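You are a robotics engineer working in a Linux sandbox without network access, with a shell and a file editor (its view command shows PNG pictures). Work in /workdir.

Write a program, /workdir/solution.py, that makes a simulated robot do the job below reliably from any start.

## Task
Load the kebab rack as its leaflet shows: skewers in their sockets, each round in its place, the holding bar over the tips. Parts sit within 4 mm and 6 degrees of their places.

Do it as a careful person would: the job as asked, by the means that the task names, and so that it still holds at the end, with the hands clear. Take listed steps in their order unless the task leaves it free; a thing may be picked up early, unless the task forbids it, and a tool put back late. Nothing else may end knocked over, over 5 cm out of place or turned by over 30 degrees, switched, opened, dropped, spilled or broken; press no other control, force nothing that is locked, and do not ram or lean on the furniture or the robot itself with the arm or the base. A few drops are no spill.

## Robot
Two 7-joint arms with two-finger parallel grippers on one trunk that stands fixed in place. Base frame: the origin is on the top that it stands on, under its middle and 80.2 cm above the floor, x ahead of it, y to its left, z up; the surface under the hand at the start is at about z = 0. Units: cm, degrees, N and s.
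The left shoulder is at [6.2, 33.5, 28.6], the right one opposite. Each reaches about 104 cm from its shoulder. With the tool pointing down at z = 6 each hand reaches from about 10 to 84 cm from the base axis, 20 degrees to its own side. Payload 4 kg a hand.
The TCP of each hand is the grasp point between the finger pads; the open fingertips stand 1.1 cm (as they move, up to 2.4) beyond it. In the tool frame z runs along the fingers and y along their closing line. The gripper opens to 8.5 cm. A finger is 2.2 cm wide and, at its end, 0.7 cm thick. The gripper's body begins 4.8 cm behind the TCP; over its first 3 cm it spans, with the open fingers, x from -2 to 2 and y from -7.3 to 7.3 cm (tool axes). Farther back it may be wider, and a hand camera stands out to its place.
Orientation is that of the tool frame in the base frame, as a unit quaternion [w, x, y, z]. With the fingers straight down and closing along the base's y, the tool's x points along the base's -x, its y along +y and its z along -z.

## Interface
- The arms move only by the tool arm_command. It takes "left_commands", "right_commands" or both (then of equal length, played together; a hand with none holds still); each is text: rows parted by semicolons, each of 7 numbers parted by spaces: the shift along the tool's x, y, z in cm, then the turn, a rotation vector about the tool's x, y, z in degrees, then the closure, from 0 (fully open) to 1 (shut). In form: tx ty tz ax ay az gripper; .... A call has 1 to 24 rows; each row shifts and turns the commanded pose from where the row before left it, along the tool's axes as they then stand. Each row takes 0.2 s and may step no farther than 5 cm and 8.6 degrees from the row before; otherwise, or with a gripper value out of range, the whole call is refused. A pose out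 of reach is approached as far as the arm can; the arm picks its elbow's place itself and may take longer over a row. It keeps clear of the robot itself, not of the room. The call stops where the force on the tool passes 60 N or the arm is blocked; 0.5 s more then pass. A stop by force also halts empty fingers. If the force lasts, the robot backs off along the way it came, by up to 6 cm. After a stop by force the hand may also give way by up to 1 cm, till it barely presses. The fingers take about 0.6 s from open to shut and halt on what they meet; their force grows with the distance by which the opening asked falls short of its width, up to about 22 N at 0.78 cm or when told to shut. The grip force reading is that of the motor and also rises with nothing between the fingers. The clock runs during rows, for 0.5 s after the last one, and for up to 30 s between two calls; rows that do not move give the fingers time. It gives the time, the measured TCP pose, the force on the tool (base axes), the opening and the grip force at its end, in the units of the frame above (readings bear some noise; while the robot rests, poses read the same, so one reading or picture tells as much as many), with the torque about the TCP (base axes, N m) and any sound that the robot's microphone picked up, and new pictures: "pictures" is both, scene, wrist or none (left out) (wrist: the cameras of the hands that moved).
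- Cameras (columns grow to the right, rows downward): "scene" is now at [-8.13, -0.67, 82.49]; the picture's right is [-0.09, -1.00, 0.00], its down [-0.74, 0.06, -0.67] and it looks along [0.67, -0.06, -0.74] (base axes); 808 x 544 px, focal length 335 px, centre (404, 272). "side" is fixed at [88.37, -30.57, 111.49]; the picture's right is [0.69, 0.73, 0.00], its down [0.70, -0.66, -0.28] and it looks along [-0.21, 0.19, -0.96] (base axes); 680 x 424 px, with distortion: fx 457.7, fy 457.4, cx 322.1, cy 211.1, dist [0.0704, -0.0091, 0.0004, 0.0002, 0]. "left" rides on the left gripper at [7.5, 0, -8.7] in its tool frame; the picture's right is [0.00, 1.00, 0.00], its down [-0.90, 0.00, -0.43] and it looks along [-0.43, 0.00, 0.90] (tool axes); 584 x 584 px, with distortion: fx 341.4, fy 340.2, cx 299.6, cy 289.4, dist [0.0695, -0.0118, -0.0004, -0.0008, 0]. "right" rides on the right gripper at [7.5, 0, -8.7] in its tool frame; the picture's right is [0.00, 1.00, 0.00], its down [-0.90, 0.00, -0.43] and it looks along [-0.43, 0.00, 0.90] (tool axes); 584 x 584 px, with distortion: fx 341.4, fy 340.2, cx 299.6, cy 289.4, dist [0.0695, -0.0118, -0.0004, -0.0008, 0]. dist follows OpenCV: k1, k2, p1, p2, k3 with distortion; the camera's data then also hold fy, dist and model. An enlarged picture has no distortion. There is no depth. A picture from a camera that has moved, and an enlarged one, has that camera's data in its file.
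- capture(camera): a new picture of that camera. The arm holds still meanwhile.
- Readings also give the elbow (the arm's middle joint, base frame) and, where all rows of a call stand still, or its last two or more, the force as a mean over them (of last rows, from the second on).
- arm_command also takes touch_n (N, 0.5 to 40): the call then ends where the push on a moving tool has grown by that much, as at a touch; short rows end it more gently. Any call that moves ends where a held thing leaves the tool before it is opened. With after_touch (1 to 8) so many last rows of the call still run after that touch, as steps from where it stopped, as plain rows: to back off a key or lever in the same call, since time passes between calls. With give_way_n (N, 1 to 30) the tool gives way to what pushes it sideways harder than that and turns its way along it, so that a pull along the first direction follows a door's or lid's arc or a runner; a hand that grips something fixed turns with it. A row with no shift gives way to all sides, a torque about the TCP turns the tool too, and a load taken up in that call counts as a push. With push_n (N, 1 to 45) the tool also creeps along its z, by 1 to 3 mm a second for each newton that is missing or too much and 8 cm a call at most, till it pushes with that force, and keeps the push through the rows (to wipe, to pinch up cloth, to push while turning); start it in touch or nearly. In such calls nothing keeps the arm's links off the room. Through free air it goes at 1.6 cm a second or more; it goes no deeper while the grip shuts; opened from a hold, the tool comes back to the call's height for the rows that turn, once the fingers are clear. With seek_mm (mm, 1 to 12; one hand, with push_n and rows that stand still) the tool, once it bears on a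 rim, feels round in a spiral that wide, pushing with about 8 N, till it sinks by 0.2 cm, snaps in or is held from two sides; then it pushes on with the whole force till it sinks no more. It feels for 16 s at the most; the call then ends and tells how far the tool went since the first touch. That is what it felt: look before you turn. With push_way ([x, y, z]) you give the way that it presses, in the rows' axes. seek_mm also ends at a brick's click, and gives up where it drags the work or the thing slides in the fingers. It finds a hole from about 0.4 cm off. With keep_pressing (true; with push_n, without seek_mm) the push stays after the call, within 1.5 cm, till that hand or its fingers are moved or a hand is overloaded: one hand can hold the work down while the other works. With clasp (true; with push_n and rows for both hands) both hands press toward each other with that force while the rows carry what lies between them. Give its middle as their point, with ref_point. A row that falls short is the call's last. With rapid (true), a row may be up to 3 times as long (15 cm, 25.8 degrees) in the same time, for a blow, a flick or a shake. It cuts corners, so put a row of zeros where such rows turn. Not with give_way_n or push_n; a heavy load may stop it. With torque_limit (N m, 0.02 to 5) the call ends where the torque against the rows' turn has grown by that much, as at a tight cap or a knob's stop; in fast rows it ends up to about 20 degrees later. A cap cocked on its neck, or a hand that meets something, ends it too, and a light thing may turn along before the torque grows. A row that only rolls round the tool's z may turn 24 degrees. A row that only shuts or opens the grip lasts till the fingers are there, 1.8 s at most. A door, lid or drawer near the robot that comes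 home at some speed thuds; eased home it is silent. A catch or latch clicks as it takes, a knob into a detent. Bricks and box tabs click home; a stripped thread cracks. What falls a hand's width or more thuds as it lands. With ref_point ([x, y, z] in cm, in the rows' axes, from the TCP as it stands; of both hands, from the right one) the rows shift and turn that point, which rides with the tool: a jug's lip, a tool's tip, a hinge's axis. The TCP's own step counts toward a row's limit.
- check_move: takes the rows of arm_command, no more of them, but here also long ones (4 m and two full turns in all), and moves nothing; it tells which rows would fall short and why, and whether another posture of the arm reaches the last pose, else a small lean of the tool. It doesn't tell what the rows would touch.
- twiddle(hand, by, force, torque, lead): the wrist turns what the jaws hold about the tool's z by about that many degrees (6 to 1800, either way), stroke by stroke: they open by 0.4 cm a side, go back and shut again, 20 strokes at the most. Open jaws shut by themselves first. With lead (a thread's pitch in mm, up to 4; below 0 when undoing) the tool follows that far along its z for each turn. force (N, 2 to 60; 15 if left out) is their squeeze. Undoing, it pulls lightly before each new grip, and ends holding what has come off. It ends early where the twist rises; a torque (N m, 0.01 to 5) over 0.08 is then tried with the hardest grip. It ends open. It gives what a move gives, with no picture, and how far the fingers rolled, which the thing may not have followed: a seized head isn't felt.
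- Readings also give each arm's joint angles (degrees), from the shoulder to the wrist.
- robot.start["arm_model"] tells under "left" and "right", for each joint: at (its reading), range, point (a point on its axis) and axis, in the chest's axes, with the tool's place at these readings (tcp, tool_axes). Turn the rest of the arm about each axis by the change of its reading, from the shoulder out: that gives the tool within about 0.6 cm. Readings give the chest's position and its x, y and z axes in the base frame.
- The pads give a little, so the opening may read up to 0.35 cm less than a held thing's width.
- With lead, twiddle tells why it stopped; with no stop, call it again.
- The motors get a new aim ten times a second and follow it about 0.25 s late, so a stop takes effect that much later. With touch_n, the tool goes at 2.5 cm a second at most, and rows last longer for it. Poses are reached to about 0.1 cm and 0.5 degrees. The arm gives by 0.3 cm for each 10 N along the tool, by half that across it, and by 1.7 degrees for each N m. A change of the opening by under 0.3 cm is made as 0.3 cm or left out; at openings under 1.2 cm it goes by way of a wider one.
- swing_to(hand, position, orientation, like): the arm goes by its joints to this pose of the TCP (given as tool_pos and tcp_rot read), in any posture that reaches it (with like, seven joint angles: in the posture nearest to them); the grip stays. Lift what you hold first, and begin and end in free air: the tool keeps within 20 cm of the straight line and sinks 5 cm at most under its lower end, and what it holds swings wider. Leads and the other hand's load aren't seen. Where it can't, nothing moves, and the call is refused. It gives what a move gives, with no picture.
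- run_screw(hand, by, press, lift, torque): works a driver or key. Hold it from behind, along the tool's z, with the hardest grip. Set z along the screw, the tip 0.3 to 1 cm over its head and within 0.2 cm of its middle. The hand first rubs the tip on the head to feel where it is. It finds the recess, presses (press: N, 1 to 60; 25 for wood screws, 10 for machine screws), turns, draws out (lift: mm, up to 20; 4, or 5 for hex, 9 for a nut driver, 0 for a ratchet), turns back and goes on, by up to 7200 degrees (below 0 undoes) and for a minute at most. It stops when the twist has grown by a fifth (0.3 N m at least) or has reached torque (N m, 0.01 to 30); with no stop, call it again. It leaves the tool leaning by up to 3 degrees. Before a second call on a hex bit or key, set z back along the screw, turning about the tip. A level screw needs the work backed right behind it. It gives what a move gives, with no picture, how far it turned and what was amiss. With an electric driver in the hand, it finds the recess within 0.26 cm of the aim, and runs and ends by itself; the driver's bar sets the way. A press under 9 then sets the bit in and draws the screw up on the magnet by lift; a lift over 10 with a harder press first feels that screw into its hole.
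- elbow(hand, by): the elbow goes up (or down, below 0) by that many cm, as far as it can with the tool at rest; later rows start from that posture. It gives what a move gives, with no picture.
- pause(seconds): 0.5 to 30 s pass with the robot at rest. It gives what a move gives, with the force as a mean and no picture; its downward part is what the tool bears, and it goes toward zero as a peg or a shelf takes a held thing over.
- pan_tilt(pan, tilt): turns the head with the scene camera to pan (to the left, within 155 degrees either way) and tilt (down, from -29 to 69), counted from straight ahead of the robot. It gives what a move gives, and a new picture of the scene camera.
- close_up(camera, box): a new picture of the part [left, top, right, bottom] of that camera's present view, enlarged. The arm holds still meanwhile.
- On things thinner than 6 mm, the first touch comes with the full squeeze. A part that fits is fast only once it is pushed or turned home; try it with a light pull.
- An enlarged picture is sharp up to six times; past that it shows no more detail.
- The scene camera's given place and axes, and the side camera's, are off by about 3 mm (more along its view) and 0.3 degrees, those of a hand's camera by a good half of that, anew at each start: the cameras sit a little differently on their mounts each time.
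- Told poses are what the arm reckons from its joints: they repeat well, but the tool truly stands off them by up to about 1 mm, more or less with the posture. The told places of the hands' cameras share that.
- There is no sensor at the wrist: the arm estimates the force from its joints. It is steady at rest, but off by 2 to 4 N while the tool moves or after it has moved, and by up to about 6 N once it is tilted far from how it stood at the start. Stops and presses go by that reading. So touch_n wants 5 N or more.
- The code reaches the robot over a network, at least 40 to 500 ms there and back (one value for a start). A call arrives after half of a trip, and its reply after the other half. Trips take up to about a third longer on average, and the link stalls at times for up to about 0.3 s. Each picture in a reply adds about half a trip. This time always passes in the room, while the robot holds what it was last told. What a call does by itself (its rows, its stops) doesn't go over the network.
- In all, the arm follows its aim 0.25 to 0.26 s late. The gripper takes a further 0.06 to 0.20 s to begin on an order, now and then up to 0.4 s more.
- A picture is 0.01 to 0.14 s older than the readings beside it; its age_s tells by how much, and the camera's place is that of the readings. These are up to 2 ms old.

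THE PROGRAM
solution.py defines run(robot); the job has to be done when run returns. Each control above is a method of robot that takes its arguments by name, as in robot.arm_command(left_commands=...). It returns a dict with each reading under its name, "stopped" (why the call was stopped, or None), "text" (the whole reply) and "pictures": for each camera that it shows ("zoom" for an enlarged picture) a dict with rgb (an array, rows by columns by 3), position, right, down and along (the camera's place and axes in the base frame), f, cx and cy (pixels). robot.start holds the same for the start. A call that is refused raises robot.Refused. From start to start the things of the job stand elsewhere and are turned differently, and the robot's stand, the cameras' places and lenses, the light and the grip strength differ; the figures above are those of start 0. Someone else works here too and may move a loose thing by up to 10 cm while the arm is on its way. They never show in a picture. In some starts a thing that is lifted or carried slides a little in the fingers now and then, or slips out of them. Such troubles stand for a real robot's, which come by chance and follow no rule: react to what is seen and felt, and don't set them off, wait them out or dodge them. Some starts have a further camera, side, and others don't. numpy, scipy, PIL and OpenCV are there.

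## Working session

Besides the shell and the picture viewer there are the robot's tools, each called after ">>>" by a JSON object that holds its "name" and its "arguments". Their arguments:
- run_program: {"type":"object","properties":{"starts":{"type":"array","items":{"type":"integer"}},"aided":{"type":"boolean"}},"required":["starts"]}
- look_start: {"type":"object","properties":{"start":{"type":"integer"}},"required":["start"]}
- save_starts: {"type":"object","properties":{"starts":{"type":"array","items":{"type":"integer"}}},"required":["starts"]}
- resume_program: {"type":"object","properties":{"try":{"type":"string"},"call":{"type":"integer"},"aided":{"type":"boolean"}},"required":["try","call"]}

Start 0 reads:
clock: 0.0
left_tool_pos: [45.2, 8.49, 32.42]
left_tcp_rot: [0.0, 0.0, 1.0, 0.0]
left_ft_force: [0.0, 0.0, 0.0]
left_moment: [0.0, 0.0, 0.0]
left_opening: 8.53
left_finger_force: 0.1
left_joint angles: [17.7, 22.7, -21.9, 76.6, 8.3, 82.2, 140.8]
left_elbow: [21.4, 28.71, 67.49]
right_tool_pos: [36.32, -28.13, 36.06]
right_tcp_rot: [0.0, 0.0, 1.0, 0.0]
right_ft_force: [0.0, 0.0, 0.0]
right_moment: [0.0, 0.0, 0.0]
right_opening: 8.53
right_finger_force: 0.1
right_joint angles: [114.4, -30.4, 68.7, 98.8, 28.2, 92.8, 132.9]
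right_elbow: [15.4, -51.51, 65.2]
chest position: [-0.01, 0.0, 28.56]
chest axes: [[1.0, 0.0, 0.0], [0.0, 1.0, 0.0], [0.0, 0.0, 1.0]]
head pan, tilt: [-4.9, 47.8]
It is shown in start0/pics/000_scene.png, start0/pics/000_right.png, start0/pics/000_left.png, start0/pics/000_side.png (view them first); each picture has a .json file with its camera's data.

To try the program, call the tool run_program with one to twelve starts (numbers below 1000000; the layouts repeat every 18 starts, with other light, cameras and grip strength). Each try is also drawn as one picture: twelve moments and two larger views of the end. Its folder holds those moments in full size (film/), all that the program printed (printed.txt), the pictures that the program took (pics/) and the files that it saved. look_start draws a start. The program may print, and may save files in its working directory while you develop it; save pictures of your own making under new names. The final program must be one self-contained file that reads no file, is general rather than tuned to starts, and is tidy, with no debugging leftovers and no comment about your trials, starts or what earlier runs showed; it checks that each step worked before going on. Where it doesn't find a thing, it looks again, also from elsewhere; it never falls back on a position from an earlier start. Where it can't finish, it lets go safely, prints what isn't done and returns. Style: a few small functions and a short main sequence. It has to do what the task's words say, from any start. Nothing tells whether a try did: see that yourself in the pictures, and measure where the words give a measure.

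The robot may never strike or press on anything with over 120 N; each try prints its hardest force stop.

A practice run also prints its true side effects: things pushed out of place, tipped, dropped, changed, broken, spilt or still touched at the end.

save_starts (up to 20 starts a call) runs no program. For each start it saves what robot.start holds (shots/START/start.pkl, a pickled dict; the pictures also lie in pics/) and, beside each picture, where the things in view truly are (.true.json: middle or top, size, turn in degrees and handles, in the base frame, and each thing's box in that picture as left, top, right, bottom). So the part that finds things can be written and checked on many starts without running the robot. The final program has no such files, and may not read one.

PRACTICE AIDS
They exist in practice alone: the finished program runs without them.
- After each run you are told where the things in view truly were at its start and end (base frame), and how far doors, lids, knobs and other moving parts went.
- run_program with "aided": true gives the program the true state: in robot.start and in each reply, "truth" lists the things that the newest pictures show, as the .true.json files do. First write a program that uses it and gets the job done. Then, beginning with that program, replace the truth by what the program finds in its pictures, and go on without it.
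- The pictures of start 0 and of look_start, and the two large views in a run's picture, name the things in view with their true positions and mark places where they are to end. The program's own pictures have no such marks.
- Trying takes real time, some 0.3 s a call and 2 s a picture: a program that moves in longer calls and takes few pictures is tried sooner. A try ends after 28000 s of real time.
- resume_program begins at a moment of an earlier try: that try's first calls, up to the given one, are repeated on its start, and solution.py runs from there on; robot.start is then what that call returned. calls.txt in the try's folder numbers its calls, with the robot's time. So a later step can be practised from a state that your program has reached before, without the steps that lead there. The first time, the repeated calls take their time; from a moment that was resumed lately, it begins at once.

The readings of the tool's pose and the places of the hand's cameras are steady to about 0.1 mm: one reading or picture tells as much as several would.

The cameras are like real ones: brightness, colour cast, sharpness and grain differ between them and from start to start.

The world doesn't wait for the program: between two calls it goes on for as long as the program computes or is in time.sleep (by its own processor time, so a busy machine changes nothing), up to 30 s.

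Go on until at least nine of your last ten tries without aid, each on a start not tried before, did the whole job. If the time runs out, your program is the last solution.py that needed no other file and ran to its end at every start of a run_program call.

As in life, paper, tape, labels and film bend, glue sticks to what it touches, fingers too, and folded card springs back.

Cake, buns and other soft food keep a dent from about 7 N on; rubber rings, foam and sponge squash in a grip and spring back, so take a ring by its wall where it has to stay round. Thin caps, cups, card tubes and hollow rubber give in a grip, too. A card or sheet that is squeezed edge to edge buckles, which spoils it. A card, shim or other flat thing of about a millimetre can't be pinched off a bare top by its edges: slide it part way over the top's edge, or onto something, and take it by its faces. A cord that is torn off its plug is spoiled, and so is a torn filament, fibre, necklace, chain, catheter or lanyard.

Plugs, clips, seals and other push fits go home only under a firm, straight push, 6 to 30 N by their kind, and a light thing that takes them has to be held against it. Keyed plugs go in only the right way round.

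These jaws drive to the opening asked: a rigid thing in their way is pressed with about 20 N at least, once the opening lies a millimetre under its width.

```bash
cd /workdir; ls -laR . | head -50; cat start0/pics/*.json; nproc; free -g; python3 -c "import cv2, scipy, numpy, sys; print(cv2.__version__, scipy.__version__, numpy.__version__, sys.version)"
```

```text
.:
total 16
drwxr-xr-x  4 agent agent 4096 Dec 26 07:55 .
drwxr-xr-x 22 root  root  4096 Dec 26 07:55 ..
drwxr-xr-x  2 agent agent 4096 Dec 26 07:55 pics
drwxr-xr-x  3 agent agent 4096 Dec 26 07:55 start0

./pics:
total 8
drwxr-xr-x 2 agent agent 4096 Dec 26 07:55 .
drwxr-xr-x 4 agent agent 4096 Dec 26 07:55 ..

./start0:
total 12
drwxr-xr-x 3 agent agent 4096 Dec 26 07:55 .
drwxr-xr-x 4 agent agent 4096 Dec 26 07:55 ..
drwxr-xr-x 2 agent agent 4096 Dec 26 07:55 pics

./start0/pics:
total 2044
drwxr-xr-x 2 agent agent   4096 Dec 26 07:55 .
drwxr-xr-x 3 agent agent   4096 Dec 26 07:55 ..
-rw-r--r-- 1 agent agent    272 Jan  1  1970 000_left.json
-rw-r--r-- 1 agent agent 494626 Jan  1  1970 000_left.png
-rw-r--r-- 1 agent agent    275 Jan  1  1970 000_right.json
-rw-r--r-- 1 agent agent 483769 Jan  1  1970 000_right.png
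-rw-r--r-- 1 agent agent    193 Jan  1  1970 000_scene.json
-rw-r--r-- 1 agent agent 619116 Jan  1  1970 000_scene.png
-rw-r--r-- 1 agent agent    273 Jan  1  1970 000_side.json
-rw-r--r-- 1 agent agent 462562 Jan  1  1970 000_side.png
{"position": [37.64, 8.52, 41.16], "right": [0.0006, 1.0, -0.0016], "down": [0.9033, 0.0001, 0.4291], "along": [0.4291, -0.0018, -0.9033], "f": 341.4, "cx": 299.6, "cy": 289.4, "fy": 340.2, "dist": [0.0695, -0.0118, -0.0004, -0.0008, 0], "model": "radial", "age_s": 0.036}{"position": [28.83, -28.06, 44.77], "right": [0.0005, 1.0, -0.0005], "down": [0.9035, -0.0002, 0.4286], "along": [0.4286, -0.0006, -0.9035], "f": 341.4, "cx": 299.6, "cy": 289.4, "fy": 340.2, "dist": [0.0695, -0.0118, -0.0004, -0.0008, 0], "model": "radial", "age_s": 0.043}{"position": [-8.13, -0.67, 82.49], "right": [-0.085, -0.9964, 0.0], "down": [-0.7383, 0.063, -0.6715], "along": [0.6691, -0.0571, -0.741], "f": 335.2, "cx": 404.0, "cy": 272.0, "age_s": 0.037}{"position": [88.37, -30.57, 111.49], "right": [0.6851, 0.7285, 0.0], "down": [0.699, -0.6573, -0.2818], "along": [-0.2053, 0.1931, -0.9595], "f": 457.7, "cx": 322.1, "cy": 211.1, "fy": 457.4, "dist": [0.0704, -0.0091, 0.0004, 0.0002, 0], "model": "radial", "age_s": 0.093}2
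               total        used        free      shared  buff/cache   available
Mem:               3           0           3           0           0           3
Swap:              0           0           0
4.12.0 1.16.1 2.3.5 3.13.15 (main, Aug  5 2026, 12:25:43) [GCC 15.3.0]
```

View /workdir/start0/pics/000_scene.png

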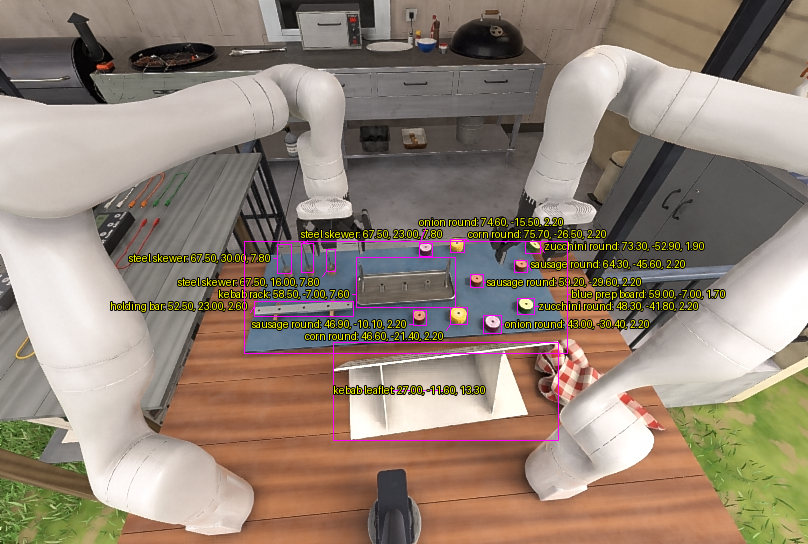

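View /workdir/start0/pics/000_right.png

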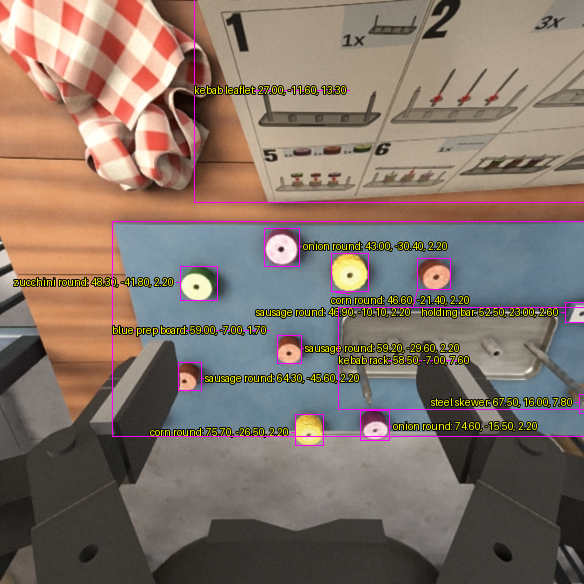

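View /workdir/start0/pics/000_left.png

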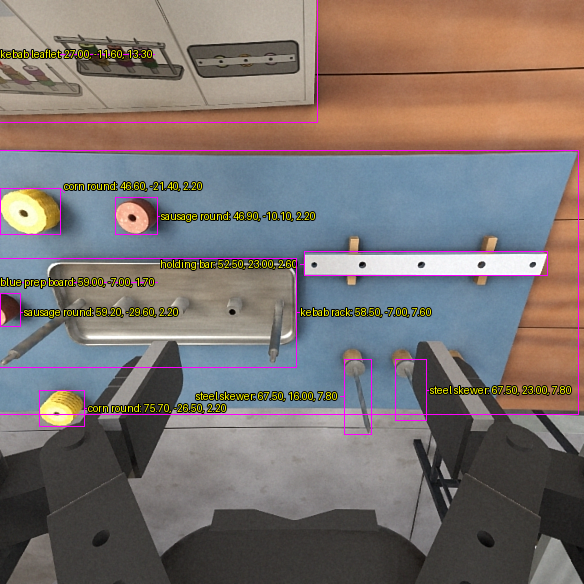

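View /workdir/start0/pics/000_side.png

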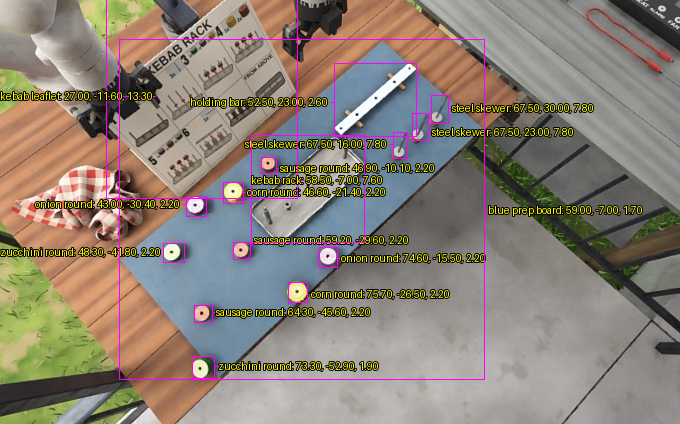

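>>> {"name": "save_starts", "arguments": {"starts": [0,1,2,3,4,5,6,7,8,9,10,11,12,13,14,15,16,17]}}

```text
shots/0: start.pkl, pics/000_scene.true.json, pics/000_right.true.json, pics/000_left.true.json, pics/000_side.true.json
shots/1: start.pkl, pics/000_scene.true.json, pics/000_right.true.json, pics/000_left.true.json, pics/000_side.true.json
shots/2: start.pkl, pics/000_scene.true.json, pics/000_right.true.json, pics/000_left.true.json, pics/000_side.true.json
shots/3: start.pkl, pics/000_scene.true.json, pics/000_right.true.json, pics/000_left.true.json, pics/000_side.true.json
shots/4: start.pkl, pics/000_scene.true.json, pics/000_right.true.json, pics/000_left.true.json, pics/000_side.true.json
shots/5: start.pkl, pics/000_scene.true.json, pics/000_right.true.json, pics/000_left.true.json, pics/000_side.true.json
shots/6: start.pkl, pics/000_scene.true.json, pics/000_right.true.json, pics/000_left.true.json, pics/000_side.true.json
shots/7: start.pkl, pics/000_scene.true.json, pics/000_right.true.json, pics/000_left.true.json, pics/000_side.true.json
shots/8: start.pkl, pics/000_scene.true.json, pics/000_right.true.json, pics/000_left.true.json, pics/000_side.true.json
shots/9: start.pkl, pics/000_scene.true.json, pics/000_right.true.json, pics/000_left.true.json, pics/000_side.true.json
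shots/10: start.pkl, pics/000_scene.true.json, pics/000_right.true.json, pics/000_left.true.json, pics/000_side.true.json
shots/11: start.pkl, pics/000_scene.true.json, pics/000_right.true.json, pics/000_left.true.json, pics/000_side.true.json
shots/12: start.pkl, pics/000_scene.true.json, pics/000_right.true.json, pics/000_left.true.json, pics/000_side.true.json
shots/13: start.pkl, pics/000_scene.true.json, pics/000_right.true.json, pics/000_left.true.json, pics/000_side.true.json
shots/14: start.pkl, pics/000_scene.true.json, pics/000_right.true.json, pics/000_left.true.json, pics/000_side.true.json
shots/15: start.pkl, pics/000_scene.true.json, pics/000_right.true.json, pics/000_left.true.json, pics/000_side.true.json
shots/16: start.pkl, pics/000_scene.true.json, pics/000_right.true.json, pics/000_left.true.json, pics/000_side.true.json
shots/17: start.pkl, pics/000_scene.true.json, pics/000_right.true.json, pics/000_left.true.json, pics/000_side.true.json
```

```bash
cd /workdir; ls shots/0/pics; cat shots/0/pics/000_scene.true.json; echo; python3 -c "
import pickle
s=pickle.load(open('shots/0/start.pkl','rb'))
for k,v in s.items():
    if k=='pictures':
        for c,p in v.items(): print(c,{a:(b if a!='rgb' else b.shape) for a,b in p.items()})
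    else: print(k,':',v)
"
```

```text
000_left.json
000_left.png
000_left.true.json
000_right.json
000_right.png
000_right.true.json
000_scene.json
000_scene.png
000_scene.true.json
000_side.json
000_side.png
000_side.true.json
{"time_s": 0.0, "things": [{"name": "steel skewer", "centre": [67.5, 16.0, 7.8], "size": [2.8, 2.8, 13.6], "yaw": 90.0, "tilt": 0, "foot_top_z": [1.0, 14.6], "box": [326, 249, 335, 271]}, {"name": "steel skewer", "centre": [67.5, 23.0, 7.8], "size": [2.8, 2.8, 13.6], "yaw": 90.0, "tilt": 0, "foot_top_z": [1.0, 14.6], "box": [301, 243, 313, 272]}, {"name": "steel skewer", "centre": [67.5, 30.0, 7.8], "size": [2.8, 2.8, 13.6], "yaw": 90.0, "tilt": 0, "foot_top_z": [1.0, 14.6], "box": [277, 244, 291, 273]}, {"name": "corn round", "centre": [75.7, -26.5, 2.2], "size": [4.6, 4.4, 2.4], "yaw": -61.0, "tilt": 0, "foot_top_z": [1.0, 3.4], "box": [450, 239, 464, 252]}, {"name": "onion round", "centre": [43.0, -30.4, 2.2], "size": [4.4, 4.2, 2.4], "yaw": 38.0, "tilt": 0, "foot_top_z": [1.0, 3.4], "box": [483, 315, 501, 333]}, {"name": "zucchini round", "centre": [73.3, -52.9, 1.9], "size": [4.2, 4.0, 2.4], "yaw": -155.0, "tilt": 23, "foot_top_z": [-0.3, 4.1], "box": [525, 241, 540, 253]}, {"name": "sausage round", "centre": [59.2, -29.6, 2.2], "size": [3.6, 3.4, 2.4], "yaw": 109.0, "tilt": 0, "foot_top_z": [1.0, 3.4], "box": [470, 274, 483, 287]}, {"name": "corn round", "centre": [46.6, -21.4, 2.2], "size": [4.6, 4.4, 2.4], "yaw": -177.0, "tilt": 0, "foot_top_z": [1.0, 3.4], "box": [450, 307, 467, 324]}, {"name": "sausage round", "centre": [46.9, -10.1, 2.2], "size": [3.6, 3.4, 2.4], "yaw": 56.0, "tilt": 0, "foot_top_z": [1.0, 3.4], "box": [413, 310, 426, 325]}, {"name": "zucchini round", "centre": [48.3, -41.8, 2.2], "size": [4.2, 4.0, 2.4], "yaw": 82.0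, "tilt": 0, "foot_top_z": [1.0, 3.4], "box": [517, 298, 534, 314]}, {"name": "sausage round", "centre": [64.3, -45.6, 2.2], "size": [3.6, 3.4, 2.4], "yaw": 89.0, "tilt": 0, "foot_top_z": [1.0, 3.4], "box": [514, 260, 527, 272]}, {"name": "onion round", "centre": [74.6, -15.5, 2.2], "size": [4.4, 4.2, 2.4], "yaw": -74.0, "tilt": 0, "foot_top_z": [1.0, 3.4], "box": [419, 243, 432, 256]}, {"name": "holding bar", "centre": [52.5, 23.0, 2.6], "size": [28.0, 2.6, 0.8], "yaw": 90.0, "tilt": 0, "foot_top_z": [2.2, 3.0], "box": [254, 301, 353, 316]}, {"name": "kebab leaflet", "centre": [27.0, -11.6, 13.3], "size": [42.0, 19.3, 26.5], "yaw": 93.0, "tilt": 0, "foot_top_z": [0.0, 26.5], "box": [333, 342, 558, 440]}, {"name": "kebab rack", "centre": [58.5, -7.0, 7.6], "size": [30.0, 12.0, 13.1], "yaw": 90.0, "tilt": 0, "foot_top_z": [1.0, 14.1], "box": [356, 257, 455, 307]}, {"name": "blue prep board", "centre": [59.0, -7.0, 1.7], "size": [90.0, 37.0, 3.4], "yaw": 90.0, "tilt": 0, "foot_top_z": [0.0, 3.4], "box": [244, 241, 567, 353]}]}
stopped : None
text : clock: 0.0
left_tool_pos: [45.2, 8.49, 32.42]
left_tcp_rot: [0.0, 0.0, 1.0, 0.0]
left_ft_force: [0.0, 0.0, 0.0]
left_moment: [0.0, 0.0, 0.0]
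left_opening: 8.53
left_finger_force: 0.1
left_joint angles: [17.7, 22.7, -21.9, 76.6, 8.3, 82.2, 140.8]
left_elbow: [21.4, 28.71, 67.49]
right_tool_pos: [36.32, -28.13, 36.06]
right_tcp_rot: [0.0, 0.0, 1.0, 0.0]
right_ft_force: [0.0, 0.0, 0.0]
right_moment: [0.0, 0.0, 0.0]
right_opening: 8.53
right_finger_force: 0.1
right_joint angles: [114.4, -30.4, 68.7, 98.8, 28.2, 92.8, 132.9]
right_elbow: [15.4, -51.51, 65.2]
chest position: [-0.01, 0.0, 28.56]
chest axes: [[1.0, 0.0, 0.0], [0.0, 1.0, 0.0], [0.0, 0.0, 1.0]]
head pan, tilt: [-4.9, 47.8]
clock : 0.0
left_tool_pos : [45.2, 8.49, 32.42]
left_tcp_rot : [0.0, 0.0, 1.0, 0.0]
left_ft_force : [0.0, 0.0, 0.0]
left_moment : [0.0, 0.0, 0.0]
left_opening : 8.53
left_finger_force : 0.1
left_joint angles : [17.7, 22.7, -21.9, 76.6, 8.3, 82.2, 140.8]
left_elbow : [21.4, 28.71, 67.49]
right_tool_pos : [36.32, -28.13, 36.06]
right_tcp_rot : [0.0, 0.0, 1.0, 0.0]
right_ft_force : [0.0, 0.0, 0.0]
right_moment : [0.0, 0.0, 0.0]
right_opening : 8.53
right_finger_force : 0.1
right_joint angles : [114.4, -30.4, 68.7, 98.8, 28.2, 92.8, 132.9]
right_elbow : [15.4, -51.51, 65.2]
chest position : [-0.01, 0.0, 28.56]
chest axes : [[1.0, 0.0, 0.0], [0.0, 1.0, 0.0], [0.0, 0.0, 1.0]]
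head pan, tilt : [-4.9, 47.8]
scene {'position': array([-8.13, -0.67, 82.49]), 'right': array([-0.085 , -0.9964,  0.    ]), 'down': array([-0.7383,  0.063 , -0.6715]), 'along': array([ 0.6691, -0.0571, -0.741 ]), 'f': 335.2, 'cx': 404.0, 'cy': 272.0, 'age_s': 0.037, 'rgb': (544, 808, 3)}
right {'position': array([ 28.83, -28.06,  44.77]), 'right': array([ 5.e-04,  1.e+00, -5.e-04]), 'down': array([ 9.035e-01, -2.000e-04,  4.286e-01]), 'along': array([ 4.286e-01, -6.000e-04, -9.035e-01]), 'f': 341.4, 'cx': 299.6, 'cy': 289.4, 'fy': 340.2, 'dist': array([ 0.0695, -0.0118, -0.0004, -0.0008,  0.    ]), 'model': 'radial', 'age_s': 0.043, 'rgb': (584, 584, 3)}
left {'position': array([37.64,  8.52, 41.16]), 'right': array([ 6.0e-04,  1.0e+00, -1.6e-03]), 'down': array([9.033e-01, 1.000e-04, 4.291e-01]), 'along': array([ 0.4291, -0.0018, -0.9033]), 'f': 341.4, 'cx': 299.6, 'cy': 289.4, 'fy': 340.2, 'dist': array([ 0.0695, -0.0118, -0.0004, -0.0008,  0.    ]), 'model': 'radial', 'age_s': 0.036, 'rgb': (584, 584, 3)}
side {'position': array([ 88.37, -30.57, 111.49]), 'right': array([0.6851, 0.7285, 0.    ]), 'down': array([ 0.699 , -0.6573, -0.2818]), 'along': array([-0.2053,  0.1931, -0.9595]), 'f': 457.7, 'cx': 322.1, 'cy': 211.1, 'fy': 457.4, 'dist': array([ 0.0704, -0.0091,  0.0004,  0.0002,  0.    ]), 'model': 'radial', 'age_s': 0.093, 'rgb': (424, 680, 3)}
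arm_model : {'left': {'at': [17.65, 22.71, -21.91, 76.6, 8.34, 82.21, 140.85], 'range': [[-175.0, 175.0], [-126.0, 126.0], [-175.0, 175.0], [2.0, 145.0], [-175.0, 175.0], [-117.0, 117.0], [-175.0, 175.0]], 'point': [[6.0, 33.0, -12.83], [6.16, 33.51, 0.0], [14.1, 31.66, 19.41], [21.45, 28.7, 38.91], [37.08, 15.16, 36.19], [45.21, 8.52, 34.77], [45.21, 8.49, 18.02]], 'axis': [[0.0, 0.0, -1.0], [0.3032, 0.9529, 0.0], [0.3679, -0.1171, 0.9225], [0.6094, 0.7797, -0.1441], [0.7685, -0.6255, -0.1346], [0.6312, 0.7756, -0.0003], [0.0005, -0.0008, -1.0]], 'slides': [False, False, False, False, False, False, False], 'tcp': [45.21, 8.48, 3.82], 'tool_axes': [[-1.0, -0.0002, -0.0005], [-0.0002, 1.0, -0.0008], [0.0005, -0.0008, -1.0]]}, 'right': {'at': [114.37, -30.4, 68.74, 98.82, 28.18, 92.8, 132.87], 'range': [[-175.0, 175.0], [-126.0, 126.0], [-175.0, 175.0], [2.0, 145.0], [-175.0, 175.0], [-117.0, 117.0], [-175.0, 175.0]], 'point': [[6.0, -33.0, -12.83], [6.49, -32.78, 0.0], [11.46, -42.21, 18.15], [15.43, -51.54, 36.6], [29.17, -35.91, 37.92], [36.35, -28.14, 38.44], [36.35, -28.13, 21.69]], 'axis': [[0.0, 0.0, 1.0], [-0.9109, -0.4126, 0.0], [-0.2088, 0.4609, -0.8625], [-0.6619, 0.5827, 0.4716], [-0.6794, -0.7321, -0.049], [-0.733, 0.6802, -0.0001], [-0.0002, -0.0001, 1.0]], 'slides': [False, False, False, False, False, False, False], 'tcp': [36.35, -28.13, 7.49], 'tool_axes': [[-1.0, -0.0002, -0.0002], [-0.0002, 1.0, 0.0001], [0.0002, 0.0001, -1.0]]}}
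```

```bash
cd /workdir; cat > tab.py <<'E'
import json,glob,pickle,sys
for s in range(18):
    st=pickle.load(open(f'shots/{s}/start.pkl','rb'))
    seen={}
    for f in glob.glob(f'shots/{s}/pics/*.true.json'):
        for t in json.load(open(f))['things']:
            seen[(t['name'],tuple(t['centre']))]=t
    print('==',s,list(st['pictures']),st['left_tool_pos'],st['right_tool_pos'],st['chest position'],st['head pan, tilt'], st['pictures']['scene']['position'])
    for k in sorted(seen):
        t=seen[k]; print('   ',t['name'],t['centre'],t['size'],t['yaw'],t['tilt'],t['foot_top_z'])
E
python3 tab.py
```

```text
== 0 ['scene', 'right', 'left', 'side'] [45.2, 8.49, 32.42] [36.32, -28.13, 36.06] [-0.01, 0.0, 28.56] [-4.9, 47.8] [-8.13 -0.67 82.49]
    blue prep board [59.0, -7.0, 1.7] [90.0, 37.0, 3.4] 90.0 0 [0.0, 3.4]
    corn round [46.6, -21.4, 2.2] [4.6, 4.4, 2.4] -177.0 0 [1.0, 3.4]
    corn round [75.7, -26.5, 2.2] [4.6, 4.4, 2.4] -61.0 0 [1.0, 3.4]
    holding bar [52.5, 23.0, 2.6] [28.0, 2.6, 0.8] 90.0 0 [2.2, 3.0]
    kebab leaflet [27.0, -11.6, 13.3] [42.0, 19.3, 26.5] 93.0 0 [0.0, 26.5]
    kebab rack [58.5, -7.0, 7.6] [30.0, 12.0, 13.1] 90.0 0 [1.0, 14.1]
    onion round [43.0, -30.4, 2.2] [4.4, 4.2, 2.4] 38.0 0 [1.0, 3.4]
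    onion round [74.6, -15.5, 2.2] [4.4, 4.2, 2.4] -74.0 0 [1.0, 3.4]
    sausage round [46.9, -10.1, 2.2] [3.6, 3.4, 2.4] 56.0 0 [1.0, 3.4]
    sausage round [59.2, -29.6, 2.2] [3.6, 3.4, 2.4] 109.0 0 [1.0, 3.4]
    sausage round [64.3, -45.6, 2.2] [3.6, 3.4, 2.4] 89.0 0 [1.0, 3.4]
    steel skewer [67.5, 16.0, 7.8] [2.8, 2.8, 13.6] 90.0 0 [1.0, 14.6]
    steel skewer [67.5, 23.0, 7.8] [2.8, 2.8, 13.6] 90.0 0 [1.0, 14.6]
    steel skewer [67.5, 30.0, 7.8] [2.8, 2.8, 13.6] 90.0 0 [1.0, 14.6]
    zucchini round [48.3, -41.8, 2.2] [4.2, 4.0, 2.4] 82.0 0 [1.0, 3.4]
    zucchini round [73.3, -52.9, 1.9] [4.2, 4.0, 2.4] -155.0 23 [-0.3, 4.1]
== 1 ['scene', 'right', 'left', 'side'] [51.52, 17.31, 25.43] [47.72, -25.92, 32.3] [0.01, 0.01, 28.57] [-9.1, 58.5] [-9.25 -1.07 81.11]
    blue prep board [54.0, -2.0, 1.7] [90.0, 37.0, 3.4] 90.0 0 [0.0, 3.4]
    corn round [42.4, -18.4, 2.2] [4.6, 4.4, 2.4] 78.0 0 [1.0, 3.4]
    corn round [56.0, -22.8, 2.2] [4.6, 4.4, 2.4] 61.0 0 [1.0, 3.4]
    holding bar [47.5, 28.0, 2.6] [28.0, 2.6, 0.8] 90.0 0 [2.2, 3.0]
    kebab leaflet [19.9, 0.8, 13.3] [42.0, 19.3, 26.5] 100.0 0 [0.0, 26.5]
    kebab rack [53.5, -2.0, 7.6] [30.0, 12.0, 13.1] 90.0 0 [1.0, 14.1]
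    onion round [65.3, -30.5, 2.2] [4.4, 4.2, 2.4] -109.0 0 [1.0, 3.4]
    onion round [70.6, -38.4, 2.2] [4.4, 4.2, 2.4] -15.0 0 [1.0, 3.4]
    sausage round [43.6, -10.9, 2.2] [3.6, 3.4, 2.4] -6.0 0 [1.0, 3.4]
    sausage round [56.4, -47.9, 1.9] [3.6, 3.4, 2.4] 106.0 27 [-0.2, 3.9]
    sausage round [64.3, -45.0, 2.2] [3.6, 3.4, 2.4] -1.0 0 [1.0, 3.4]
    steel skewer [62.5, 21.0, 7.8] [2.8, 2.8, 13.6] 90.0 0 [1.0, 14.6]
    steel skewer [62.5, 28.0, 7.8] [2.8, 2.8, 13.6] 90.0 0 [1.0, 14.6]
    steel skewer [62.5, 35.0, 7.8] [2.8, 2.8, 13.6] 90.0 0 [1.0, 14.6]
    zucchini round [37.7, -26.3, 2.2] [4.2, 4.0, 2.4] 26.0 0 [1.0, 3.4]
    zucchini round [65.5, -10.4, 2.2] [4.2, 4.0, 2.4] -178.0 0 [1.0, 3.4]
== 2 ['scene', 'right', 'left', 'side'] [43.36, 15.23, 33.85] [49.23, -23.21, 27.7] [0.01, 0.02, 28.58] [-4.2, 51.8] [-8.49 -0.55 81.95]
    blue prep board [54.0, -2.0, 1.7] [90.0, 37.0, 3.4] 90.0 0 [0.0, 3.4]
    corn round [39.8, -35.2, 2.2] [4.6, 4.4, 2.4] 53.0 0 [1.0, 3.4]
    corn round [41.6, 4.3, 2.2] [4.6, 4.4, 2.4] -4.0 0 [1.0, 3.4]
    holding bar [47.5, 28.0, 2.6] [28.0, 2.6, 0.8] 90.0 0 [2.2, 3.0]
    kebab leaflet [20.5, 3.2, 13.3] [42.0, 19.3, 26.5] 91.0 0 [0.0, 26.5]
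    kebab rack [53.5, -2.0, 7.6] [30.0, 12.0, 13.1] 90.0 0 [1.0, 14.1]
    onion round [56.2, -48.0, 1.9] [4.4, 4.2, 2.4] 74.0 21 [-0.2, 4.0]
    onion round [66.6, -27.6, 2.2] [4.4, 4.2, 2.4] 135.0 0 [1.0, 3.4]
    sausage round [38.6, -18.5, 2.2] [3.6, 3.4, 2.4] 127.0 0 [1.0, 3.4]
    sausage round [63.0, -43.6, 2.2] [3.6, 3.4, 2.4] -143.0 0 [1.0, 3.4]
    sausage round [68.1, -19.9, 2.2] [3.6, 3.4, 2.4] 34.0 0 [1.0, 3.4]
    steel skewer [62.5, 21.0, 7.8] [2.8, 2.8, 13.6] 90.0 0 [1.0, 14.6]
    steel skewer [62.5, 28.0, 7.8] [2.8, 2.8, 13.6] 90.0 0 [1.0, 14.6]
    steel skewer [62.5, 35.0, 7.8] [2.8, 2.8, 13.6] 90.0 0 [1.0, 14.6]
    zucchini round [50.4, -34.2, 2.2] [4.2, 4.0, 2.4] -72.0 0 [1.0, 3.4]
    zucchini round [66.0, 5.1, 2.2] [4.2, 4.0, 2.4] 149.0 0 [1.0, 3.4]
== 3 ['scene', 'right', 'left', 'side'] [44.05, 13.02, 34.3] [48.83, -23.91, 28.31] [0.01, 0.01, 28.58] [-6.9, 53.7] [-8.71 -0.88 81.71]
    blue prep board [54.0, -2.0, 1.7] [90.0, 37.0, 3.4] 90.0 0 [0.0, 3.4]
    corn round [40.9, -7.0, 2.2] [4.6, 4.4, 2.4] -118.0 0 [1.0, 3.4]
    corn round [42.5, -20.1, 2.2] [4.6, 4.4, 2.4] 18.0 0 [1.0, 3.4]
    holding bar [47.5, 28.0, 2.6] [28.0, 2.6, 0.8] 90.0 0 [2.2, 3.0]
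    kebab leaflet [21.0, -5.3, 13.3] [42.0, 19.3, 26.5] 82.0 0 [0.0, 26.5]
    kebab rack [53.5, -2.0, 7.6] [30.0, 12.0, 13.1] 90.0 0 [1.0, 14.1]
    onion round [70.6, -20.5, 2.2] [4.4, 4.2, 2.4] -91.0 0 [1.0, 3.4]
    onion round [70.7, -44.6, 2.2] [4.4, 4.2, 2.4] -108.0 0 [1.0, 3.4]
    sausage round [51.8, -35.9, 2.2] [3.6, 3.4, 2.4] -66.0 0 [1.0, 3.4]
    sausage round [62.2, -45.0, 2.2] [3.6, 3.4, 2.4] -112.0 0 [1.0, 3.4]
    sausage round [63.8, -29.9, 2.2] [3.6, 3.4, 2.4] -21.0 0 [1.0, 3.4]
    steel skewer [62.5, 21.0, 7.8] [2.8, 2.8, 13.6] 90.0 0 [1.0, 14.6]
    steel skewer [62.5, 28.0, 7.8] [2.8, 2.8, 13.6] 90.0 0 [1.0, 14.6]
    steel skewer [62.5, 35.0, 7.8] [2.8, 2.8, 13.6] 90.0 0 [1.0, 14.6]
    zucchini round [40.5, -38.8, 2.2] [4.2, 4.0, 2.4] -97.0 0 [1.0, 3.4]
    zucchini round [44.2, -45.2, 2.2] [4.2, 4.0, 2.4] 32.0 0 [1.0, 3.4]
== 4 ['scene', 'right', 'left', 'side'] [36.34, 9.88, 36.06] [48.12, -25.28, 31.93] [-0.0, -0.0, 28.58] [0.2, 51.8] [-8.460e+00  3.000e-02  8.196e+01]
    blue prep board [54.0, -2.0, 1.7] [90.0, 37.0, 3.4] 90.0 0 [0.0, 3.4]
    corn round [43.3, -16.7, 2.2] [4.6, 4.4, 2.4] -175.0 0 [1.0, 3.4]
    corn round [67.7, -29.9, 2.2] [4.6, 4.4, 2.4] 131.0 0 [1.0, 3.4]
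    holding bar [47.5, 28.0, 2.6] [28.0, 2.6, 0.8] 90.0 0 [2.2, 3.0]
    kebab leaflet [19.8, -1.2, 13.3] [42.0, 19.3, 26.5] 79.0 0 [0.0, 26.5]
    kebab rack [53.5, -2.0, 7.6] [30.0, 12.0, 13.1] 90.0 0 [1.0, 14.1]
    onion round [40.7, -38.8, 2.2] [4.4, 4.2, 2.4] 77.0 0 [1.0, 3.4]
    onion round [68.2, -19.7, 2.2] [4.4, 4.2, 2.4] -38.0 0 [1.0, 3.4]
    sausage round [41.9, -6.1, 2.2] [3.6, 3.4, 2.4] -150.0 0 [1.0, 3.4]
    sausage round [50.4, -43.6, 2.2] [3.6, 3.4, 2.4] -148.0 0 [1.0, 3.4]
    sausage round [67.6, -38.4, 2.2] [3.6, 3.4, 2.4] -53.0 0 [1.0, 3.4]
    steel skewer [62.5, 21.0, 7.8] [2.8, 2.8, 13.6] 90.0 0 [1.0, 14.6]
    steel skewer [62.5, 28.0, 7.8] [2.8, 2.8, 13.6] 90.0 0 [1.0, 14.6]
    steel skewer [62.5, 35.0, 7.8] [2.8, 2.8, 13.6] 90.0 0 [1.0, 14.6]
    zucchini round [49.5, -30.1, 2.2] [4.2, 4.0, 2.4] 167.0 0 [1.0, 3.4]
    zucchini round [57.8, -36.7, 2.2] [4.2, 4.0, 2.4] 44.0 0 [1.0, 3.4]
== 5 ['scene', 'right', 'left', 'side'] [39.18, 23.99, 33.06] [43.52, -14.81, 31.8] [-0.01, -0.0, 28.59] [14.5, 48.2] [-8.39  1.97 82.43]
    corn round [43.1, -26.4, 2.2] [4.6, 4.4, 2.4] -114.0 0 [1.0, 3.4]
    corn round [44.8, 15.4, 2.2] [4.6, 4.4, 2.4] 159.0 0 [1.0, 3.4]
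    holding bar [52.5, 43.0, 2.6] [28.0, 2.6, 0.8] 90.0 0 [2.2, 3.0]
    kebab leaflet [27.9, 8.7, 13.3] [42.0, 19.3, 26.5] 90.0 0 [0.0, 26.5]
    kebab rack [58.5, 13.0, 7.6] [30.0, 12.0, 13.1] 90.0 0 [1.0, 14.1]
    onion round [66.7, -31.7, 2.2] [4.4, 4.2, 2.4] 161.0 0 [1.0, 3.4]
    onion round [70.3, 15.0, 2.2] [4.4, 4.2, 2.4] -135.0 0 [1.0, 3.4]
    sausage round [43.4, -19.3, 2.2] [3.6, 3.4, 2.4] -4.0 0 [1.0, 3.4]
    sausage round [62.1, -6.9, 2.2] [3.6, 3.4, 2.4] -31.0 0 [1.0, 3.4]
    sausage round [75.7, -1.0, 2.2] [3.6, 3.4, 2.4] 140.0 0 [1.0, 3.4]
    steel skewer [67.5, 36.0, 7.8] [2.8, 2.8, 13.6] 90.0 0 [1.0, 14.6]
    steel skewer [67.5, 43.0, 7.8] [2.8, 2.8, 13.6] 90.0 0 [1.0, 14.6]
    steel skewer [67.5, 50.0, 7.8] [2.8, 2.8, 13.6] 90.0 0 [1.0, 14.6]Traceback (most recent call last):
  File "/workdir/tab.py", line 10, in <module>
    t=seen[k]; print('   ',t['name'],t['centre'],t['size'],t['yaw'],t['tilt'],t['foot_top_z'])
                                                 ~^^^^^^^^
KeyError: 'size'
```

```bash
cd /workdir; mkdir -p v; python3 -c "
from PIL import Image
for k in range(3):
    W=Image.new('RGB',(808*2,544*3))
    for i in range(6):
        im=Image.open(f'shots/{k*6+i}/pics/000_scene.png')
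        print(im.size)
        W.paste(im,((i%2)*808,(i//2)*544))
    W.save(f'v/scenes{k}.png')
"
```

```text
(808, 544)
(808, 544)
(808, 544)
(808, 544)
(808, 544)
(808, 544)
(808, 544)
(808, 544)
(808, 544)
(808, 544)
(808, 544)
(808, 544)
(808, 544)
(808, 544)
(808, 544)
(808, 544)
(808, 544)
(808, 544)
```

```bash
cd /workdir; cat > tab.py <<'E'
import json,glob,pickle,sys
for s in range(5,18):
    st=pickle.load(open(f'shots/{s}/start.pkl','rb'))
    seen={}
    for f in glob.glob(f'shots/{s}/pics/*.true.json'):
        for t in json.load(open(f))['things']:
            if 'size' not in t: print(t); continue
            seen[(t['name'],tuple(t['centre']))]=t
    print('==',s,list(st['pictures']),st['left_tool_pos'],st['right_tool_pos'],st['chest position'],st['head pan, tilt'], st['pictures']['scene']['position'])
    print('  ', '; '.join(f"{seen[k]['name'].replace(' round','')} {seen[k]['centre'][:2] if 'round' in k[0] else (seen[k]['centre'],seen[k]['yaw'])}"+(f" TILT {seen[k]['tilt']} {seen[k]['foot_top_z']}" if seen[k]['tilt'] else '') for k in sorted(seen)))
E
python3 tab.py
```

```text
{'name': 'tea towel', 'centre': [25.2, -27.9, 2.3], 'corners': [[29.6, -18.6, 0.4], [15.5, -26.0, 3.2], [12.4, -43.4, 0.8], [36.2, -28.6, 1.4]], 'top_z': 7.1, 'own_corners': [[35.9, -28.9, 0.3], [29.6, -18.6, 0.4], [29.6, -25.0, 6.1], [12.4, -43.4, 0.8]], 'lies_open': 0.23, 'box': [151, -9, 245, 82]}
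{'name': 'tea towel', 'centre': [25.2, -27.9, 2.3], 'corners': [[29.6, -18.6, 0.4], [15.5, -26.0, 3.2], [12.4, -43.4, 0.8], [36.2, -28.6, 1.4]], 'top_z': 7.1, 'own_corners': [[35.9, -28.9, 0.3], [29.6, -18.6, 0.4], [29.6, -25.0, 6.1], [12.4, -43.4, 0.8]], 'lies_open': 0.23, 'box': [540, 393, 676, 532]}
{'name': 'tea towel', 'centre': [25.2, -27.9, 2.3], 'corners': [[29.6, -18.6, 0.4], [15.5, -26.0, 3.2], [12.4, -43.4, 0.8], [36.2, -28.6, 1.4]], 'top_z': 7.1, 'own_corners': [[35.9, -28.9, 0.3], [29.6, -18.6, 0.4], [29.6, -25.0, 6.1], [12.4, -43.4, 0.8]], 'lies_open': 0.23, 'box': [51, -16, 262, 128]}
{'name': 'tea towel', 'centre': [25.2, -27.9, 2.3], 'corners': [[29.6, -18.6, 0.4], [15.5, -26.0, 3.2], [12.4, -43.4, 0.8], [36.2, -28.6, 1.4]], 'top_z': 7.1, 'own_corners': [[35.9, -28.9, 0.3], [29.6, -18.6, 0.4], [29.6, -25.0, 6.1], [12.4, -43.4, 0.8]], 'lies_open': 0.23}
== 5 ['scene', 'right', 'left', 'side'] [39.18, 23.99, 33.06] [43.52, -14.81, 31.8] [-0.01, -0.0, 28.59] [14.5, 48.2] [-8.39  1.97 82.43]
   corn [43.1, -26.4]; corn [44.8, 15.4]; holding bar ([52.5, 43.0, 2.6], 90.0); kebab leaflet ([27.9, 8.7, 13.3], 90.0); kebab rack ([58.5, 13.0, 7.6], 90.0); onion [66.7, -31.7]; onion [70.3, 15.0]; sausage [43.4, -19.3]; sausage [62.1, -6.9]; sausage [75.7, -1.0]; steel skewer ([67.5, 36.0, 7.8], 90.0); steel skewer ([67.5, 43.0, 7.8], 90.0); steel skewer ([67.5, 50.0, 7.8], 90.0); zucchini [48.0, 3.1]; zucchini [75.3, -14.7]
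== 6 ['scene', 'right', 'left', 'side'] [40.84, 21.06, 35.07] [36.51, -9.03, 35.93] [-0.01, 0.03, 28.59] [6.7, 49.5] [-8.31  0.9  82.26]
   blue prep board ([59.0, 13.0, 1.7], 90.0); corn [58.1, -32.8] TILT 22 [0.0, 4.0]; corn [73.3, 9.9]; holding bar ([52.5, 43.0, 2.6], 90.0); kebab leaflet ([28.3, 12.3, 13.3], 93.0); kebab rack ([58.5, 13.0, 7.6], 90.0); onion [47.7, -7.1]; onion [69.0, 19.3]; sausage [58.4, -11.1]; sausage [60.2, -20.7]; sausage [71.4, -0.3]; steel skewer ([67.5, 36.0, 7.8], 90.0); steel skewer ([67.5, 43.0, 7.8], 90.0); steel skewer ([67.5, 50.0, 7.8], 90.0); zucchini [44.0, -19.1]; zucchini [68.6, -15.1]
== 7 ['scene', 'right', 'left', 'side'] [42.32, 17.88, 35.07] [43.84, -13.91, 31.86] [-0.01, -0.01, 28.57] [3.3, 52.1] [-8.51  0.44 81.92]
   blue prep board ([54.0, -2.0, 1.7], 90.0); corn [43.5, -8.9]; corn [67.1, -9.2]; holding bar ([47.5, 28.0, 2.6], 90.0); kebab leaflet ([20.5, -5.6, 13.3], 86.0); kebab rack ([53.5, -2.0, 7.6], 90.0); onion [37.9, -24.7]; onion [48.5, -28.0]; sausage [40.6, -33.2]; sausage [55.7, -26.7]; sausage [68.6, -32.6]; steel skewer ([62.5, 21.0, 7.8], 90.0); steel skewer ([62.5, 28.0, 7.8], 90.0); steel skewer ([62.5, 35.0, 7.8], 90.0); zucchini [42.5, 5.0]; zucchini [63.9, -44.4]
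== 8 ['scene', 'right', 'left', 'side'] [42.26, 18.15, 25.73] [49.9, -33.55, 25.72] [0.01, -0.0, 28.57] [18.1, 48.5] [-8.55  2.45 82.4 ]
   blue prep board ([59.0, 13.0, 1.7], 90.0); corn [67.6, -19.6]; corn [75.4, -16.8]; holding bar ([52.5, 43.0, 2.6], 90.0); kebab leaflet ([26.2, 24.6, 13.3], 97.0); kebab rack ([58.5, 13.0, 7.6], 90.0); onion [62.1, -31.1]; onion [73.5, 4.0]; sausage [44.2, 1.3]; sausage [69.5, -4.3]; sausage [72.7, -29.2]; steel skewer ([67.5, 36.0, 7.8], 90.0); steel skewer ([67.5, 43.0, 7.8], 90.0); steel skewer ([67.5, 50.0, 7.8], 90.0); zucchini [44.6, -18.6]; zucchini [65.1, -10.4]
== 9 ['scene', 'right', 'left', 'side'] [42.67, 17.13, 26.03] [47.4, -26.65, 31.82] [-0.01, 0.01, 28.6] [0.3, 52.4] [-8.530e+00  4.000e-02  8.188e+01]
   blue prep board ([54.0, -2.0, 1.7], 90.0); corn [61.2, -24.6]; corn [66.9, -16.0]; holding bar ([47.5, 28.0, 2.6], 90.0); kebab leaflet ([23.1, -0.1, 13.3], 88.0); kebab rack ([53.5, -2.0, 7.6], 90.0); onion [38.3, -35.9]; onion [51.4, -48.2] TILT 19 [-0.2, 3.9]; sausage [41.4, -29.2]; sausage [46.1, -40.4]; sausage [68.4, -25.0]; steel skewer ([62.5, 21.0, 7.8], 90.0); steel skewer ([62.5, 28.0, 7.8], 90.0); steel skewer ([62.5, 35.0, 7.8], 90.0); zucchini [39.6, -15.4]; zucchini [55.1, -31.5]
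== 10 ['scene', 'right', 'left', 'side'] [41.97, 18.85, 34.39] [41.98, -18.94, 32.65] [0.01, -0.01, 28.57] [10.7, 49.0] [-8.34  1.45 82.33]
   blue prep board ([54.0, -2.0, 1.7], 90.0); corn [58.7, -30.1]; corn [67.2, -12.7]; holding bar ([47.5, 28.0, 2.6], 90.0); kebab leaflet ([18.9, 0.6, 13.3], 82.0); kebab rack ([53.5, -2.0, 7.6], 90.0); onion [57.3, -23.0]; onion [64.0, -4.7]; sausage [40.0, -3.3]; sausage [69.0, -38.9]; sausage [69.8, -30.7]; steel skewer ([62.5, 21.0, 7.8], 90.0); steel skewer ([62.5, 28.0, 7.8], 90.0); steel skewer ([62.5, 35.0, 7.8], 90.0); zucchini [40.6, -18.7]; zucchini [47.1, -43.6]
== 11 ['scene', 'right', 'left', 'side'] [43.54, 14.75, 30.24] [45.84, -29.22, 34.82] [-0.0, 0.02, 28.59] [8.8, 41.9] [-7.73  1.28 83.33]
   blue prep board ([59.0, -7.0, 1.7], 90.0); corn [69.3, -7.1]; corn [71.9, -16.9]; holding bar ([52.5, 23.0, 2.6], 90.0); kebab leaflet ([23.4, -3.7, 13.3], 105.0); kebab rack ([58.5, -7.0, 7.6], 90.0); onion [62.1, -42.1]; onion [63.1, -35.3]; sausage [43.5, -30.5]; sausage [49.7, -28.6]; sausage [72.0, -36.1]; steel skewer ([67.5, 16.0, 7.8], 90.0); steel skewer ([67.5, 23.0, 7.8], 90.0); steel skewer ([67.5, 30.0, 7.8], 90.0); zucchini [45.3, -8.2]; zucchini [46.1, -20.1]
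== 12 ['scene', 'right', 'left', 'side'] [42.73, 16.97, 30.22] [42.94, -16.5, 25.7] [0.01, 0.01, 28.58] [-3.5, 50.9] [-8.4  -0.46 82.07]
   blue prep board ([54.0, -2.0, 1.7], 90.0); corn [65.3, -45.9]; corn [67.4, -30.4]; holding bar ([47.5, 28.0, 2.6], 90.0); kebab leaflet ([22.9, -5.1, 13.3], 90.0); kebab rack ([53.5, -2.0, 7.6], 90.0); onion [46.2, -22.7]; onion [67.9, -10.2]; sausage [52.4, -47.7] TILT 34 [-0.3, 4.2]; sausage [60.4, -39.9]; sausage [71.1, -17.2]; steel skewer ([62.5, 21.0, 7.8], 90.0); steel skewer ([62.5, 28.0, 7.8], 90.0); steel skewer ([62.5, 35.0, 7.8], 90.0); zucchini [44.0, -14.1]; zucchini [53.3, -36.1]
== 13 ['scene', 'right', 'left', 'side'] [45.05, 30.36, 28.74] [43.58, -14.64, 27.53] [-0.02, 0.02, 28.59] [6.6, 54.2] [-8.75  0.85 81.65]
   blue prep board ([53.7, 8.5, 1.7], 135.0); corn [51.3, -7.4]; corn [63.9, 16.3]; holding bar ([27.9, 25.1, 2.6], 135.0); kebab leaflet ([29.3, -17.7, 13.3], 148.0); kebab rack ([53.4, 8.1, 7.6], 135.0); onion [69.0, 9.2]; onion [88.2, -8.9]; sausage [56.1, -10.6]; sausage [61.4, -20.6]; sausage [89.3, -19.2]; steel skewer ([33.6, 40.7, 7.8], 135.0); steel skewer ([38.5, 35.7, 7.8], 135.0); steel skewer ([43.5, 30.7, 7.8], 135.0); zucchini [70.0, -2.4]; zucchini [81.0, -26.3]
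{'name': 'tea towel', 'centre': [25.2, -47.9, 2.3], 'corners': [[29.6, -38.6, 0.4], [15.5, -46.0, 3.2], [12.4, -63.4, 0.8], [36.2, -48.6, 1.4]], 'top_z': 7.1, 'own_corners': [[35.9, -48.9, 0.3], [29.6, -38.6, 0.4], [29.6, -45.0, 6.1], [12.4, -63.4, 0.8]], 'lies_open': 0.23, 'box': [148, 43, 230, 125]}
{'name': 'tea towel', 'centre': [25.2, -47.9, 2.3], 'corners': [[29.6, -38.6, 0.4], [15.5, -46.0, 3.2], [12.4, -63.4, 0.8], [36.2, -48.6, 1.4]], 'top_z': 7.1, 'own_corners': [[35.9, -48.9, 0.3], [29.6, -38.6, 0.4], [29.6, -45.0, 6.1], [12.4, -63.4, 0.8]], 'lies_open': 0.23, 'box': [528, 297, 661, 379]}
{'name': 'tea towel', 'centre': [25.2, -47.9, 2.3], 'corners': [[29.6, -38.6, 0.4], [15.5, -46.0, 3.2], [12.4, -63.4, 0.8], [36.2, -48.6, 1.4]], 'top_z': 7.1, 'own_corners': [[35.9, -48.9, 0.3], [29.6, -38.6, 0.4], [29.6, -45.0, 6.1], [12.4, -63.4, 0.8]], 'lies_open': 0.23, 'box': [57, -15, 232, 75]}
{'name': 'tea towel', 'centre': [25.2, -47.9, 2.3], 'corners': [[29.6, -38.6, 0.4], [15.5, -46.0, 3.2], [12.4, -63.4, 0.8], [36.2, -48.6, 1.4]], 'top_z': 7.1, 'own_corners': [[35.9, -48.9, 0.3], [29.6, -38.6, 0.4], [29.6, -45.0, 6.1], [12.4, -63.4, 0.8]], 'lies_open': 0.23}
== 14 ['scene', 'right', 'left', 'side'] [44.44, 11.74, 33.42] [47.79, -33.43, 28.71] [0.02, -0.01, 28.58] [-9.3, 53.5] [-8.74 -1.19 81.73]
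   corn [57.5, -26.9]; corn [66.1, -44.3]; holding bar ([52.5, 23.0, 2.6], 90.0); kebab leaflet ([27.3, -10.9, 13.3], 86.0); kebab rack ([58.5, -7.0, 7.6], 90.0); onion [43.3, -31.7]; onion [75.1, -26.1]; sausage [48.9, -40.4]; sausage [64.2, -30.8]; sausage [76.2, -46.6]; steel skewer ([67.5, 16.0, 7.8], 90.0); steel skewer ([67.5, 23.0, 7.8], 90.0); steel skewer ([67.5, 30.0, 7.8], 90.0); zucchini [50.8, -49.1]; zucchini [72.5, -18.3]
== 15 ['scene', 'right', 'left', 'side'] [44.52, 11.5, 30.61] [41.68, -19.4, 32.26] [0.0, 0.01, 28.57] [1.4, 52.4] [-8.54  0.19 81.87]
   blue prep board ([54.0, -2.0, 1.7], 90.0); corn [37.5, -11.7]; corn [66.3, -41.3]; holding bar ([47.5, 28.0, 2.6], 90.0); kebab leaflet ([21.3, 0.9, 13.3], 90.0); kebab rack ([53.5, -2.0, 7.6], 90.0); onion [47.1, -38.9]; onion [64.8, 1.7]; sausage [39.8, -19.4]; sausage [59.4, -46.8]; sausage [67.6, -16.7]; steel skewer ([62.5, 21.0, 7.8], 90.0); steel skewer ([62.5, 28.0, 7.8], 90.0); steel skewer ([62.5, 35.0, 7.8], 90.0); zucchini [39.3, -41.0]; zucchini [58.8, -24.4]
== 16 ['scene', 'right', 'left', 'side'] [53.74, 8.11, 34.73] [47.34, -26.69, 35.26] [-0.01, 0.01, 28.57] [-4.4, 52.7] [-8.58 -0.57 81.83]
   blue prep board ([54.0, -2.0, 1.7], 90.0); corn [38.3, 1.2]; corn [41.6, -44.5]; holding bar ([47.5, 28.0, 2.6], 90.0); kebab leaflet ([19.4, -3.3, 13.3], 90.0); kebab rack ([53.5, -2.0, 7.6], 90.0); onion [52.9, -24.5]; onion [67.6, -47.9] TILT 23 [-0.3, 4.2]; sausage [37.9, -10.6]; sausage [61.2, -24.1]; sausage [64.3, -34.2]; steel skewer ([62.5, 21.0, 7.8], 90.0); steel skewer ([62.5, 28.0, 7.8], 90.0); steel skewer ([62.5, 35.0, 7.8], 90.0); zucchini [37.5, -18.0]; zucchini [40.4, -31.2]
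== 17 ['scene', 'right', 'left', 'side'] [44.51, 11.49, 27.38] [41.23, -20.32, 28.81] [0.01, 0.01, 28.57] [-0.7, 49.4] [-8.25 -0.1  82.26]
   blue prep board ([59.0, -7.0, 1.7], 90.0); corn [42.7, -15.3]; corn [72.4, -35.2]; holding bar ([52.5, 23.0, 2.6], 90.0); kebab leaflet ([26.0, -3.1, 13.3], 92.0); kebab rack ([58.5, -7.0, 7.6], 90.0); onion [44.0, -24.4]; onion [59.8, -37.8]; sausage [45.1, -31.7]; sausage [68.1, -27.7]; sausage [69.0, -15.1]; steel skewer ([67.5, 16.0, 7.8], 90.0); steel skewer ([67.5, 23.0, 7.8], 90.0); steel skewer ([67.5, 30.0, 7.8], 90.0); zucchini [53.0, -26.8]; zucchini [59.9, -28.4]
```

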